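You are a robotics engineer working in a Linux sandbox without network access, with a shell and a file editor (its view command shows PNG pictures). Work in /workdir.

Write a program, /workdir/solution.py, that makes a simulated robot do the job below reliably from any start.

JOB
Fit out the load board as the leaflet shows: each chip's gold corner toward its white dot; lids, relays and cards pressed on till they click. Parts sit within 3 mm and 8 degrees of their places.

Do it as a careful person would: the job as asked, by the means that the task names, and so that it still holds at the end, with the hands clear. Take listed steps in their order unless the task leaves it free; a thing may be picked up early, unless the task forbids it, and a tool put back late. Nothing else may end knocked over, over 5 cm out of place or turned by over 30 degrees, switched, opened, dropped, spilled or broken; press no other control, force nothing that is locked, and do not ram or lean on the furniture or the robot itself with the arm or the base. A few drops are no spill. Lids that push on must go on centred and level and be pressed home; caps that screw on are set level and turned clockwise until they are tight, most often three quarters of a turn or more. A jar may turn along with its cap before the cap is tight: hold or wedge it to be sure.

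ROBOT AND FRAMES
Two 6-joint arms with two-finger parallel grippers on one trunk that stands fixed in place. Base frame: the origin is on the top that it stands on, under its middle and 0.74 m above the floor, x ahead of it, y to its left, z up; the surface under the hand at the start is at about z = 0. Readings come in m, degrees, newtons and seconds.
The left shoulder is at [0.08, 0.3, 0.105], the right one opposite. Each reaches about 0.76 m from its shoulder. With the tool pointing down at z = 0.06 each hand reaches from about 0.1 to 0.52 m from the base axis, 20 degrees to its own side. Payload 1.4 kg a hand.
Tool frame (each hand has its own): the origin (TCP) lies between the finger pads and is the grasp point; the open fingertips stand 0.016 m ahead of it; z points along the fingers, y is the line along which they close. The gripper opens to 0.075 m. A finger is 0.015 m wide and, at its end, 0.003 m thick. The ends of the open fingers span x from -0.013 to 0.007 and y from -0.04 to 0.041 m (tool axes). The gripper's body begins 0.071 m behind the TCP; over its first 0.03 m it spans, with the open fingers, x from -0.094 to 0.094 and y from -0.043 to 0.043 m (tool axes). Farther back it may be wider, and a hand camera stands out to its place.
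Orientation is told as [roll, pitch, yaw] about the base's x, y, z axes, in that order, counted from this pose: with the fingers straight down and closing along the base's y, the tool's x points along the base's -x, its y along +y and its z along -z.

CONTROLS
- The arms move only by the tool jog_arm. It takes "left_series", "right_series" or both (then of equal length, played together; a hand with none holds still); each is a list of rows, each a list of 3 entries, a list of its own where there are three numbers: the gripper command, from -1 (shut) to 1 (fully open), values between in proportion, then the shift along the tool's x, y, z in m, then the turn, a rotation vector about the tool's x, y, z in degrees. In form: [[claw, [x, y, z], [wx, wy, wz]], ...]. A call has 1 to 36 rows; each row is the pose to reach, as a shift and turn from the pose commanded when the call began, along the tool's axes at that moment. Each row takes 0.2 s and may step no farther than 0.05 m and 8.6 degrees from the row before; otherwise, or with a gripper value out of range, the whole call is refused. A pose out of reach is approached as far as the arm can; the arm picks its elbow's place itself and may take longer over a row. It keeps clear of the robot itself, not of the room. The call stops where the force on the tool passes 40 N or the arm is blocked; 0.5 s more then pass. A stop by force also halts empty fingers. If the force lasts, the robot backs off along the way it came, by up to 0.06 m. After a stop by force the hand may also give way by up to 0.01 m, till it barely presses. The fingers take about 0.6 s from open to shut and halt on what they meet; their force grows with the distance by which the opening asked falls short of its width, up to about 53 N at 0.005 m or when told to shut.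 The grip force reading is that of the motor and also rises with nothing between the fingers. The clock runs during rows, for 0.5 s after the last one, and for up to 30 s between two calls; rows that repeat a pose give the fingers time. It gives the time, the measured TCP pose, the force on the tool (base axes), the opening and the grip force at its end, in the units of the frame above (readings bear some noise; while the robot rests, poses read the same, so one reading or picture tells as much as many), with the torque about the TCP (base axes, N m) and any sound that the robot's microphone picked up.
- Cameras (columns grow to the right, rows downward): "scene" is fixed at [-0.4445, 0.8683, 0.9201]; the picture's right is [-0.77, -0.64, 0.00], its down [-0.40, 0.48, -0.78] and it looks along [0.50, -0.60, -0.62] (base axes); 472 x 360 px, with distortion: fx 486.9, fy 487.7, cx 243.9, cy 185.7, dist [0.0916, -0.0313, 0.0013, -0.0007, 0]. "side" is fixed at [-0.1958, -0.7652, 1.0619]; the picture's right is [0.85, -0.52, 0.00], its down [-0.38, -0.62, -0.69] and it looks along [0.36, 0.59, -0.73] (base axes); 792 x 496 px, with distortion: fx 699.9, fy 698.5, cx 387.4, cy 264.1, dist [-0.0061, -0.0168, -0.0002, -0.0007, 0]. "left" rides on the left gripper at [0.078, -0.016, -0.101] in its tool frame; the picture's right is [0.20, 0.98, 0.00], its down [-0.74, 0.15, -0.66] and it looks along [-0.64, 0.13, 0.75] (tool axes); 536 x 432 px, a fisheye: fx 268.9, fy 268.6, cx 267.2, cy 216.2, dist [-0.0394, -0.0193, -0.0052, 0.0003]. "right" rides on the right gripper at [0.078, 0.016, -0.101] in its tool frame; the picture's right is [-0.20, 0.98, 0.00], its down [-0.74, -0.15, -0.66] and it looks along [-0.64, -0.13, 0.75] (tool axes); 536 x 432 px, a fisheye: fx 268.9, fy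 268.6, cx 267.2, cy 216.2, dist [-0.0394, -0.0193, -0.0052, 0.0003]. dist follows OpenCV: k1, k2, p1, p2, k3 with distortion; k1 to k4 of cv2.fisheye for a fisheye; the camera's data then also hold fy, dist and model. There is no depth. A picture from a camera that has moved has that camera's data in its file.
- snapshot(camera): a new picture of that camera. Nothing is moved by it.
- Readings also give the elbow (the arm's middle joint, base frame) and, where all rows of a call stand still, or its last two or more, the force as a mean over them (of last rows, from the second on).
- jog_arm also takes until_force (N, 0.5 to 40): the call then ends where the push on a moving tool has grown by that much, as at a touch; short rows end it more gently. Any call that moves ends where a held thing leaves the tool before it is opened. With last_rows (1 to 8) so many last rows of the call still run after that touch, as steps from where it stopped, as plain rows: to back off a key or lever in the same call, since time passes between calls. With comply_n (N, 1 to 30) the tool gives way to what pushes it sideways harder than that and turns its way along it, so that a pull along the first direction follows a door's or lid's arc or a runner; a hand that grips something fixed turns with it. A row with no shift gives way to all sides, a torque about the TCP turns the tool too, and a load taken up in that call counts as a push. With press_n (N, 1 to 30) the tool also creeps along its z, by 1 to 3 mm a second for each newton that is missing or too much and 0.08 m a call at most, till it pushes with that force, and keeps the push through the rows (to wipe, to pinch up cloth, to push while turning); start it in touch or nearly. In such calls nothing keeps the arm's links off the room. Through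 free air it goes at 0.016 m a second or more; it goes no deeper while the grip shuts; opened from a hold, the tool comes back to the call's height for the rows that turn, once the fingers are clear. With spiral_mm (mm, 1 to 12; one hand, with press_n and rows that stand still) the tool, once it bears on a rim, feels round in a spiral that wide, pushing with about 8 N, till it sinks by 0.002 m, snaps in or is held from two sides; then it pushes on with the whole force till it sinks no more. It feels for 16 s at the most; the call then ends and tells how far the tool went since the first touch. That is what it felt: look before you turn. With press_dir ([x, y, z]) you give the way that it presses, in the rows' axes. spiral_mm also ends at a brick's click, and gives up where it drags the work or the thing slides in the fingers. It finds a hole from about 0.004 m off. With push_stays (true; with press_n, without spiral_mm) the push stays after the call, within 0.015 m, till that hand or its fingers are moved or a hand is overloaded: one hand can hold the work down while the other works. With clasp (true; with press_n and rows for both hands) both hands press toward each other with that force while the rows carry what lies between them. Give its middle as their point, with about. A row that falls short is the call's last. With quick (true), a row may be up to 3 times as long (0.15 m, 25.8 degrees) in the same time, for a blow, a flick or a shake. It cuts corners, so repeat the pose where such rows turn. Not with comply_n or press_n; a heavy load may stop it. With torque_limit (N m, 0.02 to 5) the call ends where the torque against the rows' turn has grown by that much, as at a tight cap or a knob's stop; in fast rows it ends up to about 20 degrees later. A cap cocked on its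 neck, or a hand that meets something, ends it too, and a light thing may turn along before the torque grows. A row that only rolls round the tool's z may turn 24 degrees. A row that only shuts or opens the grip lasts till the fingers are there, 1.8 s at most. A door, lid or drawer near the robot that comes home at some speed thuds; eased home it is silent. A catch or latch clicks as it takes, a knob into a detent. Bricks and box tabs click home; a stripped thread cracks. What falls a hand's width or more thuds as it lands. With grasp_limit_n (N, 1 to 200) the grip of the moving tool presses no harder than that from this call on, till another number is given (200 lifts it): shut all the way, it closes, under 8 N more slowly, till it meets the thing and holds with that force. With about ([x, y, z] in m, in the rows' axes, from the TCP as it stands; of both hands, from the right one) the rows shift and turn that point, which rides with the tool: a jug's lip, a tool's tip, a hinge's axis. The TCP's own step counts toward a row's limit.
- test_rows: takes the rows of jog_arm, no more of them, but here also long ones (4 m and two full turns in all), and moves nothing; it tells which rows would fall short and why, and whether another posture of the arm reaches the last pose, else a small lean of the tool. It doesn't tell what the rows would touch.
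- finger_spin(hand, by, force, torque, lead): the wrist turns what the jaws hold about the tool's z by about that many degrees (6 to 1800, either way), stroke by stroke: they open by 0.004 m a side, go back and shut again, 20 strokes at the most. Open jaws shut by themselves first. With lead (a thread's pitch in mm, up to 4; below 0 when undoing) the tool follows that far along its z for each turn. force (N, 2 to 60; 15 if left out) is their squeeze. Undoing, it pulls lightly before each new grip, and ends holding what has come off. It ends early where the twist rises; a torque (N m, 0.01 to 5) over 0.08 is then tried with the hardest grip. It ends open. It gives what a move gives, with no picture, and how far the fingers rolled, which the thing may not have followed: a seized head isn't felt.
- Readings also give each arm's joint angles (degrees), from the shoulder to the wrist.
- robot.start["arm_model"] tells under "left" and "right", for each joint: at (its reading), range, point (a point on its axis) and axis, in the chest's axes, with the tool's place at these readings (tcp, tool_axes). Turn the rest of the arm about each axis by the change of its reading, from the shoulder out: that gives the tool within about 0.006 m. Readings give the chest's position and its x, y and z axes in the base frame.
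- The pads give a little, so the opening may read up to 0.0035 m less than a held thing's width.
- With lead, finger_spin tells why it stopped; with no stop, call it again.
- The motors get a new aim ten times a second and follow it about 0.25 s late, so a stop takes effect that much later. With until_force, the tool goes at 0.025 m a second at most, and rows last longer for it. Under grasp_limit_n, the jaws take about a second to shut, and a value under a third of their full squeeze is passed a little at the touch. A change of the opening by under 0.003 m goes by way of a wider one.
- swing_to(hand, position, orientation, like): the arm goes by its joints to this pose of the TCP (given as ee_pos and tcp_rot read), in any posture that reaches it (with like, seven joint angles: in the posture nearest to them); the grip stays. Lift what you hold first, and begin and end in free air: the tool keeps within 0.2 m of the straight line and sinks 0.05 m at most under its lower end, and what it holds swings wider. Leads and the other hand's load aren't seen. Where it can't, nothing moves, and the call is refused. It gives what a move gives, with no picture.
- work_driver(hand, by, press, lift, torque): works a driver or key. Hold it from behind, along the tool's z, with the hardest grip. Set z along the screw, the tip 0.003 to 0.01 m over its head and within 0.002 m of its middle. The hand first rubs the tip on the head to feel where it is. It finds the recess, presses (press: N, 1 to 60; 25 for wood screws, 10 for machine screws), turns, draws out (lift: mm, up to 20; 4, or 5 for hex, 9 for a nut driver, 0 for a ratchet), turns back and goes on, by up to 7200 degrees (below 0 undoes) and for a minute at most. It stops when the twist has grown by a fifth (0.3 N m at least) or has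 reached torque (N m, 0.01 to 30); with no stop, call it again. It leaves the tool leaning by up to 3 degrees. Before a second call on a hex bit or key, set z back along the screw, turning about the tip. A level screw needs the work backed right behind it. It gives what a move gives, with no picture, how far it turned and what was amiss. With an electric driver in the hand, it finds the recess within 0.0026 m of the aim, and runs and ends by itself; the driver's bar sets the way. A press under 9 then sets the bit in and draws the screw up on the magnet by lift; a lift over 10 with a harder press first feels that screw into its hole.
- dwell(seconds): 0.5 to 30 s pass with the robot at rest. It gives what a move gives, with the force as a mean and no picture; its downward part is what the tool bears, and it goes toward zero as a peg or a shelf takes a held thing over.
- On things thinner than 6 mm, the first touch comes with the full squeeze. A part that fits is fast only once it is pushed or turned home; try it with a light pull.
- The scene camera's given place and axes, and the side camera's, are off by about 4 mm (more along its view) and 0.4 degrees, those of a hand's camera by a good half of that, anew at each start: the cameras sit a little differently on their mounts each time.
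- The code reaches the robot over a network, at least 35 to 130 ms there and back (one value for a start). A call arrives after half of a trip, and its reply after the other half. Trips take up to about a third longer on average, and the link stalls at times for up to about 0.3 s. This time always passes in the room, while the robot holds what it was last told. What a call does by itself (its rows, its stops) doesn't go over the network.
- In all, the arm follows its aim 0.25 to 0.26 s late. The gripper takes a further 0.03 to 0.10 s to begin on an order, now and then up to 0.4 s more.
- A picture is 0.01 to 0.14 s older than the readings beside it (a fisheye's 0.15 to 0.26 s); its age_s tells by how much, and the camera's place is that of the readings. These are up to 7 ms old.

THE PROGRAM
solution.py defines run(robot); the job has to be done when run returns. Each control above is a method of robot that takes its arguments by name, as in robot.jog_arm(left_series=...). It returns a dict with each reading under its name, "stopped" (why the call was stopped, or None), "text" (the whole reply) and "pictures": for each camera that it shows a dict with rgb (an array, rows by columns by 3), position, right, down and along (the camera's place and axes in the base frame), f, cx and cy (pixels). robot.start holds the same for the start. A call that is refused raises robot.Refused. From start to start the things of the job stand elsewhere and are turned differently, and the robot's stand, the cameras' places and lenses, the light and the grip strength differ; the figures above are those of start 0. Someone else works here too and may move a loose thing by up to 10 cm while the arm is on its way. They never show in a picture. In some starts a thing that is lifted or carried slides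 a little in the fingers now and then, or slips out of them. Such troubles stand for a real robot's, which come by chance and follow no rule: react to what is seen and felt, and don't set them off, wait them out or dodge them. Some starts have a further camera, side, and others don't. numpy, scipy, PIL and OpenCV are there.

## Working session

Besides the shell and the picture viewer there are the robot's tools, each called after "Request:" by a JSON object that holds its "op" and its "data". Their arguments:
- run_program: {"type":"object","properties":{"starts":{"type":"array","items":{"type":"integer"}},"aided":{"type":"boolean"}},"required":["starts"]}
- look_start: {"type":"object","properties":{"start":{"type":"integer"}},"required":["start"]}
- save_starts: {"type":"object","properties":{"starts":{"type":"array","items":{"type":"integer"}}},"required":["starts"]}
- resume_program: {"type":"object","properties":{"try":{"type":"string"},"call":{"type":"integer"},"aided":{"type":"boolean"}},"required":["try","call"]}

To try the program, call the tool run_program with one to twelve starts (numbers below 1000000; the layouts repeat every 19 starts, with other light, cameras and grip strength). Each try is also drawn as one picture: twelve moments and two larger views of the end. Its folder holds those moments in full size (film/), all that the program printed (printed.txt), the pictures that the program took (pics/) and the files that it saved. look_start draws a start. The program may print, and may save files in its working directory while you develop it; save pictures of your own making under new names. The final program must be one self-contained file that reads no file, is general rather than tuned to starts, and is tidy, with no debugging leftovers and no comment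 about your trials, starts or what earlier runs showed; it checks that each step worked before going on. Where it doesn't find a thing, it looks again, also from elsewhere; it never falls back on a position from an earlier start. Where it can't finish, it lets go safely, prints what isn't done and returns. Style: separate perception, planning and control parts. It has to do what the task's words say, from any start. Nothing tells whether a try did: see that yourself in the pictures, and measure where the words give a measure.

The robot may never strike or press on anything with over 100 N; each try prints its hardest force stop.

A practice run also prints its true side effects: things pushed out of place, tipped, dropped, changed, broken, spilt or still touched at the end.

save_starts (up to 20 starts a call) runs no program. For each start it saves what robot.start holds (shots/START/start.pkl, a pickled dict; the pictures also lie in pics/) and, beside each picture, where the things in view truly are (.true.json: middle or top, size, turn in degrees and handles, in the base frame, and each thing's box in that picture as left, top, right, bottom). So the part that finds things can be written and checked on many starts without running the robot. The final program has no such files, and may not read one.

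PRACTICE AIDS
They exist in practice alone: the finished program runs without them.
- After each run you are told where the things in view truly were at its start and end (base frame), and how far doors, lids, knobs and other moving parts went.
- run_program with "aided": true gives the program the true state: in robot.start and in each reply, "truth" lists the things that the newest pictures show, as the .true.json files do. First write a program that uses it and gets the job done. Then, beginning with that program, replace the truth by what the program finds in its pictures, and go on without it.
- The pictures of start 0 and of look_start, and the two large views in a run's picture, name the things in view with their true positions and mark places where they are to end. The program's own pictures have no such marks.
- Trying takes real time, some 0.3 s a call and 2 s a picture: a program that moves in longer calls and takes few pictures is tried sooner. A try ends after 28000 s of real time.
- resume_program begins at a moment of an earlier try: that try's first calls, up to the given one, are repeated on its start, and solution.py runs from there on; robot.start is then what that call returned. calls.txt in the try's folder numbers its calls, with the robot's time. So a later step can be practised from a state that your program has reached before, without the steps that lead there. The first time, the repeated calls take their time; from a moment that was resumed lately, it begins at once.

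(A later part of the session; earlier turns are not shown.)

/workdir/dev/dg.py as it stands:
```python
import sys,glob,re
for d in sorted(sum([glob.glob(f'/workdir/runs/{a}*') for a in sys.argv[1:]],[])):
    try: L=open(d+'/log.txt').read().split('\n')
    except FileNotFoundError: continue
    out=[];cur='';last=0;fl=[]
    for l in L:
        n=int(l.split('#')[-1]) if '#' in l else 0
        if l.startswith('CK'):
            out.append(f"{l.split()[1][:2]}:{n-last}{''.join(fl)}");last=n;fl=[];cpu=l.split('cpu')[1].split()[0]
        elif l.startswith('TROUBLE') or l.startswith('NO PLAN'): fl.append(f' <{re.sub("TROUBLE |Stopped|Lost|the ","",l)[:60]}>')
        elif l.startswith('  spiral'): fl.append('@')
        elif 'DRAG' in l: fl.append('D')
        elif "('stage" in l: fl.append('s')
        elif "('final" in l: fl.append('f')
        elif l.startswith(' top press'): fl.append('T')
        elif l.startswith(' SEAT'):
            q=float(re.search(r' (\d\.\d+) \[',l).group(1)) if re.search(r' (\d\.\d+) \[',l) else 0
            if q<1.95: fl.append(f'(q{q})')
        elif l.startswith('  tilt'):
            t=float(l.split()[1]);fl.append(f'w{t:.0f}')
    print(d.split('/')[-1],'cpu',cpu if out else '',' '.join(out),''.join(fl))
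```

```bash
cd /workdir; cat src/g_finder.py; cat dev/harness.py
```

```text
from f_search import *


# ======================================================================================================================
# Perception: finding the board, the tray and the parts
# ======================================================================================================================

MAP_STEP = 4
MAP_CELLS = lattice(np.arange(-80, 760, MAP_STEP), np.arange(-800, 1000, MAP_STEP), [0]).reshape(210, 450, 3)
SIGHT = 560.0
GOOD_MATCH, FAIR_MATCH, HELD_SUPPORT = 1.75, 1.5, 0.55

BOARD_HOPS = [from_twist(sign * step * TWIST_UNITS) for step in np.diag([4, 4, 7, 2.5, 4, 1.8]) for sign in (-1, 1)]

Match = namedtuple("Match", "quality pose")
NO_MATCH = Match(0.0, None)


def fit_fingers(views, mount):
    """Fits the open fingers in several pictures of one hand, with the tool at the origin."""
    fixed = [copy.copy(view) for view in views]
    for view in fixed:
        view.locate(np.eye(4), mount)
        view.zones &= 1
    return refine(fixed, FINGERS, np.eye(4), Prior(np.eye(4), mount, (3, 3, 4, 0.2, 0.2, 0.2)),
                  reaches=(14, 9, 6, 4, 2.5, 2))


def colour_map(views, colour, height):
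    """How much the table's cells show a colour at a height, over all pictures."""
    total, weights = np.zeros(MAP_CELLS.shape[:2]), np.zeros(MAP_CELLS.shape[:2])
    for view in views:
        distances = norm(MAP_CELLS - view.eye)
        near = distances < SIGHT
        pixels = view.project(MAP_CELLS[near] + (0, 0, height))
        weight = (view.zone_at(pixels) == 0) * (SIGHT / distances[near]) ** 2
        total[near] += weight * likeness(view, colour, lookup(view.rgb, pixels))
        weights[near] += weight
    return total / np.maximum(weights, 1)


def blob_spots(colours, size_x, size_y, count, allowed=True):
    """The spots where a patch of about this size stands out most from what is round it."""
    inner, outer = (tuple(int(factor * size / MAP_STEP) | 1 for size in (size_y, size_x)) for factor in (1, 2))
    response = cv2.GaussianBlur(cv2.blur(colours, inner) - 0.8 * cv2.blur(colours, outer), (0, 0), 1) * allowed
    peaks = np.argwhere((response == cv2.dilate(response, np.ones(inner[::-1], np.uint8))) & (response > 0.1))
    peaks = peaks[np.argsort(-response[tuple(peaks.T)])[:count]]
    return MAP_CELLS[tuple(peaks.T)]


def best_views(views, point, radius, count):
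    """The pictures that show most of a spot from nearest by."""
    spots = point + flat_offsets(radius, radius / 2)
    ranked = sorted(((view.shows(spots).mean() ** 2 / norm(point - view.eye) ** 2, index)
                     for index, view in enumerate(views)), reverse=True)
    return [views[index] for worth, index in ranked[:count] if worth > max(0.15 * ranked[0][0], 0.25 / SIGHT ** 2)]


def board_outline(grow):
    corners = np.array([(-1, -1), (1, -1), (1, 1), (-1, 1), (-1, -1)]) * (BOARD_SIZE / 2 + grow)
    return np.vstack([np.linspace((*start, 0), (*end, 0), 14, endpoint=False) for start, end in zip(corners, corners[1:])])


def spot_board(view, guess, covariance):
    """Draws twists of the board from a covariance, and narrows them down to one that lays it on the picture's green."""
    green, generator = likeness(view, "green", view.rgb), np.random.default_rng(0)
    stiffness, mean = np.linalg.inv(covariance), np.zeros(6)
    covariance = 2 * covariance
    for margin in (18, 15, 12, 9, 7, 5, 4, 3, 3):
        twists = generator.multivariate_normal(mean, covariance, 700)
        points = np.stack([board_outline(-margin), board_outline(margin)])
        turned = np.einsum("nij,skj->snki", Rotation.from_rotvec(twists[:, 3:]).as_matrix(), points)
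        pixels = view.project(apply(guess, turned + twists[:, None, :3]))
        blurred = cv2.GaussianBlur(green, (0, 0), 0.5 * margin / view.pixel_size(guess[:3, 3]))
        within, without = lookup(blurred, pixels)
        scores = np.where((view.zone_at(pixels) == 0).all(0), within - without, 0.3).mean(1)
        best = twists[np.argsort(0.002 * np.sum(twists @ stiffness * twists, 1) - scores)[:35]]
        mean, covariance = best.mean(0), 1.5 * np.cov(best.T) + 0.05 * covariance
    return guess @ from_twist(mean)


def sight_board(view, guess, covariance, others=()):
    """Fits the board in one picture, in which it appears off by a twist of that covariance; None unless it fits well."""
    prior = Prior(guess, guess, 3 + 3 * np.sqrt(np.diag(covariance)) / TWIST_UNITS)

    def fitted(place):
        return refine([view], BOARD, place, prior, others, reaches=(5, 3.5, 2.5, 2))

    def best(*fits):
        return max(fits, key=lambda fit: fit.support)

    fit = fitted(guess)
    if fit.support < 0.84:
        fit = best(fit, fitted(spot_board(view, guess, covariance)))
    for hop in BOARD_HOPS * 2:
        if fit.support < 0.84:
            fit = best(fit, fitted(fit.pose @ hop))
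    return fit if fit.support > 0.72 and fit.count > 120 else None


def judge(views, shape, colour, place, spread, others=(), held=False):
    """Refines a rough pose, which may be off by about the spread in the world's axes, and rates the result."""
    prior = Prior(place, pose(position=apply(place, shape.middle())), spread)
    return rate(views, shape, colour, refine(views, shape, place, prior, others, held), others, held)


def rate(views, shape, colour, fit, others=(), held=False):
    score = search(views, shape, colour, [fit.pose], np.zeros((1, 3)), others, held)[0][0]
    return Match((score + fit.support) * min(1, fit.count / 40), fit.pose)


def better(*matches):
    return max(matches, key=lambda match: match.quality, default=NO_MATCH)


def find_tray(views, board):
    """The tray lies near the board; its pockets tell its front from its back."""
    near_board = norm(MAP_CELLS - board[:3, 3]) < 420
    best = NO_MATCH
    for spot in blob_spots(colour_map(views, "grey", TRAY_TOP), 170, 150, 3, near_board):
        seen_in = best_views(views, spot, 80, 3)
        if seen_in:
            places = [pose(position=spot) @ turn_z(heading) for heading in range(-45, 46, 3)]
            rough = search(seen_in, TRAY, "grey", places, flat_offsets(36, 3), blur=2.0)[0][1]
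            best = better(best, *[judge(seen_in, TRAY, "grey", rough @ turn_z(heading), (5, 5, 1, 0.4, 0.4, 3))
                                  for heading in (0, 180)])
    return best


def lying_poses(kind, lies, spot, floor):
    """The poses in which a part may lie at a spot, coarsely."""
    for lie in lies:
        upright = abs(lie[2, 2]) > 0.99
        headings = [0] if upright and kind.symmetry == ROUND else range(0, 360 // kind.symmetry if upright else 360, 12)
        for heading in headings:
            yield resting(kind, turn_z(heading) @ lie, spot[0], spot[1], floor)


def nearby_poses(kind, place, turns, leans=(0,), rises=(0,)):
    middle = apply(place, kind.shape.middle())
    return [shift(z=rise) @ turned_about(place, middle, turn_z(turn) @ turn_x(roll) @ turn_y(lean))
            for turn, roll, lean, rise in lattice(turns, leans, leans, rises)]


def track(kind, views, place, reach, others=()):
    """Finds a part again near where it was."""
    turns = (0,) if kind.symmetry == ROUND else (-8, -4, 0, 4, 8)
    rough = search(views, kind.shape, kind.colour, nearby_poses(kind, place, turns), flat_offsets(reach, reach / 6), others)
    flat = max(abs(place[2, :3] @ lie[2, :3]) for lie in kind.lies) > cos(2.5)
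    spread = (4, 4, 1, 0.7, 0.7, 4) if flat else (4, 4, 2, 4, 4, 4)
    return judge(views, kind.shape, kind.colour, rough[0][1], spread, others)


def find_at(kind, views, spot, floor, others=(), thorough=False):
    """The likeliest pose of a part near a spot; a thorough search also tries the rarer ways to lie."""
    views = best_views(views, spot + (0, 0, floor + 10), kind.shape.radius(), 3)
    if not views:
        return NO_MATCH
    lies = kind.lies if thorough else kind.lies[:3 if "relay" in kind.name else 1]
    rough = search(views, kind.shape, kind.colour, list(lying_poses(kind, lies, spot, floor)), flat_offsets(14, 2),
                   others, blur=1.8, keep=5 if thorough else 3)
    return better(*[track(kind, views, place, 3, others) for score, place in rough if score > max(0.4, 0.8 * rough[0][0])])


def find_leaning(kind, views, match, others=()):
    """Tries whether a part that fits badly when flat is propped up on something."""
    views = best_views(views, apply(match.pose, kind.shape.middle()), kind.shape.radius(), 3)
    for lean, rises, reach in ((16, (3, 9), 12), (6, (-2, 2), 5)):
        if views and match.quality < GOOD_MATCH + 0.4:
            places = nearby_poses(kind, match.pose, (-lean * 0.7, 0, lean * 0.7), (-lean, 0, lean), rises)
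            rough = search(views, kind.shape, kind.colour, places, flat_offsets(reach, reach / 5), others,
                           blur=1.3 + lean / 20, keep=5)
            best = better(*[judge(views, kind.shape, kind.colour, place, (5, 5, 4, 8, 8, 8), others) for _, place in rough])
            match = best if best.quality > match.quality + 0.05 else match
    return match


def gold_corner_turned(views, place):
    """A chip's pose, turned by the quarter turns that put its gold corner where the pictures show it."""
    patch = lattice((-11, -9, -7), (7, 9, 11), [5])
    options = [place @ turn_z(turn) for turn in (0, 90, 180, 270)]
    return max(options, key=lambda option: sum(
        np.mean(likeness(view, "gold", lookup(view.rgb, view.project(apply(option, patch)))) * view.shows(apply(option, patch)))
        for view in views))


def look_closely(kind, view, place, others):
    """A part's pose in a picture taken from close by, given roughly where it lies."""
    match = track(kind, [view], place, 12, others)
    if kind is CHIP:
        match = match._replace(pose=gold_corner_turned([view], match.pose))
    match = judge([view], kind.shape, kind.colour, match.pose, (3, 3, 2.5, 1.2, 1.2, 3), others)
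    if match.quality < GOOD_MATCH:
        floor = max(0.0, apply(place, kind.shape.vertices())[:, 2].min())
        spot = apply(place, kind.shape.middle()) * (1, 1, 0)
        for other in [find_at(kind, [view], spot, height, others, True) for height in {0.0, floor * (floor > 6)}]:
            match = other if other.quality > match.quality + 0.1 else match
    return find_leaning(kind, [view], match, others) if 0.8 < match.quality < GOOD_MATCH else match


def locate_board(view, place, others):
    """The board's pose in a picture taken from close by, or None."""
    prior = Prior(place, place, (4, 4, 4, 1.5, 1.5, 1.5))
    fit = refine([view], BOARD, place, prior, others, reaches=(7, 4, 2.5, 2))
    for hop in BOARD_HOPS:
        if fit.support < 0.75:
            fit = max(fit, refine([view], BOARD, place @ hop, prior, others, reaches=(7, 4, 2.5, 2)),
                      key=lambda fit: fit.support)
    log('  board fit', fit.support, fit.count)  #D
    return fit.pose if fit.support > 0.6 and fit.count > 80 else None


def sits_in_seat(step, view, board, seated):
    """Whether a picture shows a part in its seat, the right way round; seated holds the steps done before."""
    kind = step.kind

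    def things(place, steps):
        return [(other.kind.shape, place @ other.seat) for other in steps]

    seen = locate_board(view, board, things(board, seated + [step]))
    board = board if seen is None else seen
    seat, others = board @ step.seat, [(BOARD, board)] + things(board, seated)
    match = judge([view], kind.shape, kind.colour, seat, (2, 2, 2.5, 2.5, 2.5, 3), others)
    place = gold_corner_turned([view], match.pose) if kind is CHIP else match.pose
    error = to_twist(invert(seat) @ place) / TWIST_UNITS
    log(' SEAT', step.name, match.quality, error)  #D
    show('done ' + kind.name, view, (kind.shape, match.pose, others, False))  #D
    return match.quality > GOOD_MATCH and norm(error[:3]) < 2.5 and norm(error[3:5 if kind.symmetry == ROUND else 6]) < 6


def locate_held(kind, view, place, guesses=()):
    """Fits a part in the fingers, between which it may have slid or swung, or lie near one of further guesses."""
    pads = view.tool @ pose(position=PAD_MIDDLE)

    def fitted(guess):
        return refine([view], kind.shape, guess, Prior(guess, pads, (1.5, 0.4, 1.5, 0.7, 2.0, 0.7)), held=True)

    def best(fit, places, reach, count):
        slides = lattice(np.arange(-reach, reach + 0.1), [0], np.arange(-0.6 * reach, reach + 1.1)) @ pads[:3, :3].T
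        fits = [fitted(guess) for _, guess in search([view], kind.shape, kind.colour, places, slides, held=True, keep=count)]
        return max(fit, *fits, key=lambda fit: (fit.support - 0.45) * fit.count ** 0.7)

    fit = fitted(place)
    if guesses:
        fit = best(fit, guesses, 4, len(guesses))
    if fit.support < 0.7:
        fit = best(fit, [pads @ turn_y(tilt) @ invert(pads) @ fit.pose for tilt in range(-24, 25, 4)], 9, 6)
    return fit


def find_on_tray(kind, views, tray, others=()):
    """Looks for parts in their own places on the tray."""
    matches = []
    for home in kind.homes:
        seen_in = best_views(views, apply(tray @ home, kind.shape.middle()), kind.shape.radius(), 3)
        if seen_in:
            places = [tray @ shift(z=rise) @ home for rise in ((0,) if kind is CHIP else (-2, 0, 2))]
            score, place = search(seen_in, kind.shape, kind.colour, places, flat_offsets(3, 1), others)[0]
            if score > 0.35:
                matches.append(judge(seen_in, kind.shape, kind.colour, place, (2, 2, 1.5, 1.5, 1.5, 3), others))
    return matches


def inside(shape, place, points, margin=0.0):
    """Which points lie over or under the shape."""
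    local = apply(invert(place), points)[..., :2]
    return (abs(local - shape.middle()[:2]) < np.ptp(shape.vertices(), axis=0)[:2] / 2 + margin).all(-1)


def distinct(kind, matches, others):
    """The matches from the best on, without those where a better one or a known part of that build is."""
    chosen, taken = [], [apply(place, shape.middle()) for shape, place in others if shape is kind.shape]
    for match in sorted(matches, key=lambda match: -match.quality):
        if match.pose is not None:
            middle = apply(match.pose, kind.shape.middle())
            if all(norm(middle - other) > 0.75 * kind.shape.radius() for other in taken):
                chosen.append(match)
                taken.append(middle)
    return chosen


def find_parts(kind, views, board, tray, area, count, others=(), thorough=False):
    """The best matches for loose parts of a kind in an area, at most count of them and none where a known one is."""
    matches = find_on_tray(kind, views, tray, others) if tray is not None else []
    fixtures = [(BOARD, board, BOARD_TOP)] + [(TRAY, tray, TRAY_TOP)] * (tray is not None)
    height = apply(resting(kind, kind.lies[0], 0, 0), kind.shape.vertices())[:, 2].max() * 0.8
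    size, colour = 1.15 * kind.shape.radius(), kind.colour.split(" or ")[0]
    on_table = ~np.any([inside(shape, place, MAP_CELLS, -4) for shape, place, _ in fixtures], 0)
    spots = [(spot, 0.0) for spot in blob_spots(colour_map(views, colour, height) * on_table, size, size,
                                                count + (14 if thorough else 6), area)]
    for shape, place, top in fixtures * thorough:
        spots += [(spot, top) for spot in blob_spots(colour_map(views, colour, top + height), size, size, 5,
                                                     inside(shape, place, MAP_CELLS))]
    for spot, floor in spots:
        if sum(match.quality > GOOD_MATCH for match in distinct(kind, matches, others)) >= count:
            break
        match = find_at(kind, views, spot, floor, others, thorough)
        propped = any(inside(shape, place, spot, kind.shape.radius()) for shape, place, _ in fixtures)
        if match.quality > 0.8 and propped and (thorough or "card" in kind.name):
            match = find_leaning(kind, views, match, others)
        matches.append(match)
    return distinct(kind, matches, others)[:count]
import os;os.environ['OMP_NUM_THREADS']=os.environ['OPENBLAS_NUM_THREADS']='1'
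import sys,time,pickle,io,copyreg,glob;sys.path[:0]=['/workdir/src','/workdir/dev']
import importlib,builtins;builtins.NCALL=0
TOP=importlib.import_module(sorted(os.path.basename(f)[:-3] for f in glob.glob('/workdir/src/*.py'))[-1]);globals().update({k:v for k,v in vars(TOP).items() if not k.startswith('__')})
np.set_printoptions(precision=2,suppress=True,linewidth=170)
NAMED={**{'K'+k.name:k for k in KINDS},**{'S'+k.name:k.shape for k in KINDS},**{'T'+s.name:s for s in STEPS},'board':BOARD,'tray':TRAY}
IDS={id(v):k for k,v in NAMED.items()}
class Proxy:
    def __init__(s,robot): s.r=robot;s.start=robot.start;s.Refused=robot.Refused;s.n=0;s.last=robot.start;s.truth=[];s.time=robot.start['time']
    def __getattr__(s,name):
        f=getattr(s.r,name)
        def g(**k):
            s.n+=1;s.last=f(**k);s.time=s.last.get('time',s.time)
            r=s.last
            if name!='snapshot':
                h=k.get('hand') or ('left' if 'left_series' in k else 'right')
                tx=[l for l in r['text'].split('\n') if not l.startswith(('left_','right_','chest','time')) and 'joints allow' not in l]
                with open('trace.txt','a') as o: print(s.n,s.time,name[:3],h[0],len(k.get(h+'_series',[])),{a:b for a,b in k.items() if 'series' not in a and name=='jog_arm'} or '',r[h+'_joint angles'],'P',[round(1000*x) for x in r[h+'_ee_pos']],'F',r[h+'_wrist_force'],'M',r[h+'_moment'],'w',round(1000*r[h+'_width'],1),*[t[:150] for t in tx],file=o)
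            else:
                with open('trace.txt','a') as o: print(s.n,'snap',[l for l in r['text'].split('\n') if 'heard' in l] or '',file=o)
            builtins.NCALL=s.n
            if 'truth' in s.last and name=='snapshot': s.truth=s.last['truth']
            return s.last
        return g
def _mkview(d):
    v=View.__new__(View);v.__dict__.update(d);v.rgb=cv2.imread(v.rgb) if isinstance(v.rgb,str) else cv2.imdecode(v.rgb,1);v.locate(v.tool,invert(v.tool)@v.camera);return v
class P(pickle.Pickler):
    def persistent_id(s,o): return 'robot' if isinstance(o,Proxy) else IDS.get(id(o))
    def reducer_override(s,o):
        if isinstance(o,View):
            import hashlib;d=dict(o.__dict__);n='/workdir/ck/views/'+hashlib.md5(o.rgb.tobytes()).hexdigest()+'.png'
            if not os.path.exists(n): cv2.imwrite(n,o.rgb)
            d['rgb']=n;d['zones']=None;return _mkview,(d,)
        if isinstance(o,Surroundings):
            import zlib;return _mksu,(zlib.compress(pickle.dumps(o.__dict__),1),)
        return NotImplemented
def _mksu(b):
    import zlib;o=Surroundings.__new__(Surroundings);o.__dict__.update(pickle.loads(zlib.decompress(b)));return o
def dump(o,name):
    with open(name,'wb') as f: P(f).dump(o)
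def load(name,robot=None):
    class U(pickle.Unpickler):
        def persistent_load(s,k): return robot if k=='robot' else NAMED[k]
    return U(open(name,'rb')).load()
def checkpoint(job,tag,step=None):
    robot=job.cell.arms['left'].robot;run=os.path.basename(os.getcwd())
    if step is not None:
        nm={'chip':'set-up chip','red card':'red plug-in card','yellow card':'yellow plug-in card'}.get(step.kind.name,step.kind.name);c=apply(job.cell.board@step.seat,step.kind.shape.middle())
        ts=[t for t in robot.truth if t['name']==nm]
        if ts: t=min(ts,key=lambda t:norm(np.array(t['centre'])*1000-c));log(' TRUTH',(np.array(t['centre'])*1000-c).round(),t['yaw'],t['tilt'],t.get('foot_top_z'))
    os.makedirs('/workdir/ck/views',exist_ok=True);job.calls=robot.n;dump(job,f'/workdir/ck/{run}_{tag}@{robot.time}.pkl');log(f'CK {tag} call {robot.n} t {robot.time} cpu {time.process_time():.0f}')
def restore(robot):
    st=robot.start
    if st['time']<1: return None
    s=os.getcwd().split('start')[-1];fs=sorted(glob.glob(f'/workdir/ck/*_start{s}_*@*.pkl'))[::-1]
    d=[abs(float(f.split('@')[1][:-4])-st['time']) for f in fs];f=fs[int(np.argmin(d))]
    log('restored',os.path.basename(f),round(min(d),2));return load(f,robot)
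def dev_run(robot,hook=None):
    robot=Proxy(robot);job=restore(robot)
    if job is None: job=Job(robot)
    elif isinstance(job,Survey): s=job;job=Job.__new__(Job);job.survey=s;job.cell=s.cell;s.decoys=[];s.cell.felt=[];s.cell.mishaps={h:[] for h in SIDES};job.calls={'0':52,'1':54,'9':53,'4':43}[os.getcwd().split('start')[-1]];[setattr(p,'detours',0) for p in s.cell.loose]
    robot.n=getattr(job,'calls',0)
    if hook: return hook(job,robot)
    job.work();job.finish()
def log(*a):
    with open('log.txt','a') as f: print(*[round(x,2) if isinstance(x,float) else x for x in a],'#%d'%NCALL,file=f)
def show(name,view,*things,z=2.0,box=500,at=None):
    """overlay picture; things = (shape,pose,others,held)"""
    c=view.project(apply(things[0][1],things[0][0].middle()) if at is None else at)
    A=np.array([[z,0,box/2-z*c[0]],[0,z,box/2-z*c[1]]]);im=cv2.warpAffine(view.rgb[:,:,::-1].copy(),A,(box,box),flags=cv2.INTER_CUBIC);im=(255*(im/255.)**.7).astype(np.uint8)
    for S,T,others,held in things:
        pts=visible_edges(view,S,T,others,held)
        if len(pts[0])>3:
            e=find_edges(view,T,pts,2)
            for q,r in zip(e.pixels,abs(e.offsets).min(1)): cv2.circle(im,tuple(np.round((A@[*q,1])*8).astype(int)),6,((255,255,0) if held else (0,255,0)) if r<.7 else (0,0,255),-1,cv2.LINE_AA,3)
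    im=np.ascontiguousarray(im);cv2.putText(im,name,(5,18),0,.55,(0,255,255));show.n+=1;cv2.imwrite('s%03d_%s.jpg'%(show.n,name.replace(' ','_')),im,[1,88])
show.n=0
import builtins;builtins.log=log;builtins.checkpoint=checkpoint;builtins.show=show;builtins.tw=lambda T:tw(T)
def tw(T): return to_twist(T)/TWIST_UNITS
def keep(name,o):
    os.makedirs('/workdir/ck/keep',exist_ok=True);dump(o,f'/workdir/ck/keep/{os.path.basename(os.getcwd())}_{NCALL:04d}_{name}.pkl')
def truth(robot,kind):
    nm={'chip':'set-up chip','red card':'red plug-in card','yellow card':'yellow plug-in card'}.get(kind.name,kind.name)
    return [([round(1000*x) for x in t['centre']],t['yaw'],t['tilt']) for t in robot.truth if t['name']==nm]
builtins.keep=keep;builtins.truth=truth
```

```bash
cd /workdir; cat src/d_view.py; python dev/dg.py 027 | grep -A40 start16 | cut -c1-220 | head -80
```

```text
from c_kit import *


# ======================================================================================================================
# Perception: pictures and the poses of known shapes in them
# ======================================================================================================================

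GRIPPER_ROW = 305
IMAGE_CIRCLE = 256

Fit = namedtuple("Fit", "pose information support count")
Prior = namedtuple("Prior", "pose frame spread")
Edges = namedtuple("Edges", "points pixels normals offsets strengths apart")


def lookup(image, pixels, interpolation=cv2.INTER_LINEAR):
    """The image's values at an array of pixels of any shape."""
    count = pixels.size // 2
    flat = np.zeros((count // 1024 + 1) * 1024 * 2, np.float32)
    flat[:2 * count] = pixels.ravel()
    values = cv2.remap(image, flat.reshape(-1, 1024, 2), None, interpolation)
    return values.reshape(-1, *image.shape[2:])[:count].reshape(*pixels.shape[:-1], *image.shape[2:])


class View:
    """A hand camera's picture, with the arm's state at the time."""

    def __init__(self, picture, hand, joints, swing_side, opening):
        self.rgb = np.ascontiguousarray(picture["rgb"])
        self.focal, self.centre = np.array([picture["f"], picture["fy"]]), np.array([picture["cx"], picture["cy"]])
        self.distortion = picture["dist"]
        self.hand, self.joints, self.swing_side, self.opening = hand, joints, swing_side, opening
        self.tool = self.camera = self.to_camera = self.zones = self.table_colour = None

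    def locate(self, tool, mount):
        """Sets where the picture was taken from, and marks what the gripper covers."""
        self.tool, self.camera = tool, tool @ mount
        self.to_camera = invert(self.camera)
        self.zones = np.ones(self.rgb.shape[:2], np.uint8)
        cv2.circle(self.zones, tuple(self.centre.round().astype(int)), IMAGE_CIRCLE, 0, -1)
        self.zones[:3] = self.zones[GRIPPER_ROW:] = 1
        for side, mark in ((-1, 2), (1, 4)):
            finger = np.zeros_like(self.zones)
            for piece in FINGER_PIECES:
                pixels = self.project(apply(tool, finger_points(piece, side, self.opening)))
                cv2.fillConvexPoly(finger, cv2.convexHull(pixels.round().astype(np.int32)), mark)
            self.zones |= cv2.dilate(finger, np.ones((7, 7), np.uint8))

    @property
    def eye(self):
        return self.camera[:3, 3]

    def project(self, points):
        local = apply(self.to_camera, points)
        aside = np.hypot(local[..., 0], local[..., 1]) + 1e-9
        angle = np.minimum(np.arctan2(aside, local[..., 2]), 1.3)
        square, (k1, k2, k3, k4) = angle * angle, self.distortion
        scale = angle * (1 + square * (k1 + square * (k2 + square * (k3 + square * k4)))) / aside
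        return local[..., :2] * scale[..., None] * self.focal + self.centre

    def pixel_size(self, points):
        return norm(points - self.eye) / self.focal[0]

    def zone_at(self, pixels):
        columns = np.clip(pixels[..., 0].round().astype(int), 0, self.zones.shape[1] - 1)
        return self.zones[np.clip(pixels[..., 1].round().astype(int), 0, self.zones.shape[0] - 1), columns]

    def shows(self, points, held=False):
        """Which points the gripper leaves in sight; of a held thing, the fingers hide little."""
        zone = self.zone_at(self.project(points))
        if not held:
            return zone == 0
        local, eye = apply(invert(self.tool), points), apply(invert(self.tool), self.eye)
        hidden = zone & 1 > 0
        for side, mark in ((-1, 2), (1, 4)):
            behind = (side * local[:, 1] > self.opening / 2 - 1.5) | (side * eye[1] > self.opening / 2 - 1)
            hidden |= (zone & mark > 0) & (local[:, 0] < 9) & behind
        return ~hidden


def visible_edges(view, shape, place, others=(), held=False):
    """The shape's edge points in sight: points and tangents in its own frame, and which are drawn lines."""
    eye = apply(invert(place), view.eye)
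    points, tangents, drawn = shape.edges(eye)
    world = apply(place, points)
    keep = np.flatnonzero(view.shows(world, held) & (norm(np.cross(tangents, unit(points - eye))) > 0.3))
    keep = keep[~shape.blocks(eye, points[keep])]
    for other, other_place in others:
        back = invert(other_place)
        keep = keep[~other.blocks(apply(back, view.eye), apply(back, world[keep]), 0.985, 0.6)]
    return points[keep], tangents[keep], drawn[keep]


def image_normals(view, place, points, tangents):
    pixels = view.project(apply(place, points))
    along = unit(view.project(apply(place, points + 0.1 * tangents)) - pixels)
    return pixels, np.c_[-along[:, 1], along[:, 0]]


def stand_apart(points, tangents, pixels, normals, least=2.8):
    """Which edge points have no other edge running close beside them in the picture."""
    pairs = cKDTree(pixels).query_pairs(least + 1.5, output_type="ndarray")
    first, second = np.vstack([pairs, pairs[:, ::-1]]).T
    close = ((abs(np.sum((pixels[second] - pixels[first]) * normals[first], 1)) < least)
             & (abs(np.sum(normals[first] * normals[second], 1)) > 0.6)
             & (norm(np.cross(points[second] - points[first], tangents[first])) > 1))
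    return ~np.isin(np.arange(len(points)), first[close])


def find_edges(view, place, samples, reach):
    """Searches across each edge point for the three clearest steps in the picture."""
    points, tangents, drawn = samples
    pixels, normals = image_normals(view, place, points, tangents)
    steps = np.arange(-reach - 3, reach + 3.01, 0.5)
    across = pixels[:, None] + normals[:, None] * steps[:, None]
    along = normals[:, None, ::-1] * (1, -1)
    profiles = lookup(view.rgb, np.stack([across - along, across, across + along]), cv2.INTER_CUBIC).mean(0)
    response = norm(gaussian_filter1d(profiles, 1.6, axis=1, order=1)) * 2 / np.sqrt(3)
    if drawn.any():
        grey = profiles[drawn].mean(2)
        response[drawn] = np.maximum(0, gaussian_filter1d(grey, 2, axis=1) - gaussian_filter1d(grey, 4, axis=1))
    before, here, after = response[:, 5:-7], response[:, 6:-6], response[:, 7:-5]
    offsets = steps[6:-6] + 0.25 * (before - after) / np.minimum(before - 2 * here + after, -1e-9)
    strengths = np.where((here > before) & (here >= after) & (here > 1.2), here, 0)
    best = np.argsort(-strengths, 1)[:, :3]
    strengths, offsets = np.take_along_axis(strengths, best, 1), np.take_along_axis(offsets, best, 1)
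    offsets[strengths <= 0.2 * strengths[:, :1]] = 99
    return Edges(points, pixels, normals, offsets, strengths, stand_apart(points, tangents, pixels, normals))


def edge_jacobian(view, place, points, normals):
    """How far each edge point moves across its edge for a twist of the shape."""
    moved = view.project(apply(place, points + np.vstack([np.zeros(3), 0.01 * np.eye(3)])[:, None]))
    gradient = np.sum((moved[1:] - moved[0]) * normals, 2).T / 0.01
    return np.c_[gradient, np.cross(points, gradient)]


def prior_terms(prior, place):
    """The prior's weighted residual and its derivative by a twist of the shape."""
    weights = 1 / (np.asarray(prior.spread) * TWIST_UNITS)
    into = invert(prior.frame) @ place
    return weights * to_twist(into @ invert(prior.pose) @ prior.frame), weights[:, None] * adjoint(into)


def refine(views, shape, place, prior, others=(), held=False, reaches=(4, 2.5, 2)):
    """Fits a shape's edges to those in the pictures, starting near its pose."""
    fit = Fit(place, np.zeros((6, 6)), 0.0, 0)
    for reach in reaches:
        samples = [(view, visible_edges(view, shape, place, others, held)) for view in views]
        found = [(view, find_edges(view, place, seen, reach)) for view, seen in samples if len(seen[0]) > 3]
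        if not found:
            break
        jacobian = np.vstack([edge_jacobian(view, place, edges.points, edges.normals) for view, edges in found])
        edges = Edges(*map(np.concatenate, zip(*[edges for _, edges in found])))
        prior_residual, prior_jacobian = prior_terms(prior, place)
        twist, rows = np.zeros(6), np.arange(len(jacobian))
        for scale in reach * np.array([0.7, 0.55, 0.45, 0.35, 0.3, 0.25]):
            nearest = abs(edges.offsets - (jacobian @ twist)[:, None]).argmin(1)
            offsets, strengths = edges.offsets[rows, nearest], edges.strengths[rows, nearest]
            residual = offsets - jacobian @ twist
            weights = 2 * strengths ** 2 / (strengths ** 2 + 9) / (1 + (residual / scale) ** 2) ** 2
            weights *= np.where(edges.apart, 1, 0.15) * (offsets < 50)
            information = jacobian.T @ (jacobian * weights[:, None])
            twist = np.linalg.solve(information + prior_jacobian.T @ prior_jacobian,
                                    jacobian.T @ (weights * np.minimum(offsets, 50)) - prior_jacobian.T @ prior_residual)
        place = place @ from_twist(twist)
        support = np.average(np.exp(-(residual / 0.9) ** 2), weights=np.where(edges.apart, 1, 0.3))
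        fit = Fit(place, information, support, len(rows))
    return fit
027_start16 cpu 166 su:46 0:24f 1:23f 2:19f 3:37sf 4:27f 5:23f 6:22f 7:23f 8:17f 9:41f@@ 10:25f 11:30f 12:31f 13:30f 14:208f@@@ <('part does not go in') #500> <again ('out of reach') #503> <again ('out of reach') #507> <
027_start3 cpu 137 su:51 0:23f 1:21f 2:23f 3:22f 4:26f 5:40f@ 6:22f 7:23f 8:112f@@@ <('part does not go in') #321>f@ 9:22f 10:21f 11:24f 12:36f@ 13:124f@@TT(q0.88)(q0.9)(q1.05) <('orange relay does not sit in its seat') 
027_start7 cpu 176 su:50 0:20f 1:20f 2:18f 3:25f(q1.82) 4:22f 5:35sf 6:25f 7:24f 8:23f 9:25f 10:26f 11:24f 12:27f 13:29f 14:27fw-5 15:218fw-90w-90 <('stopped in row 28 (right hand): force on tool passed its l>sfw-83w-79 
```

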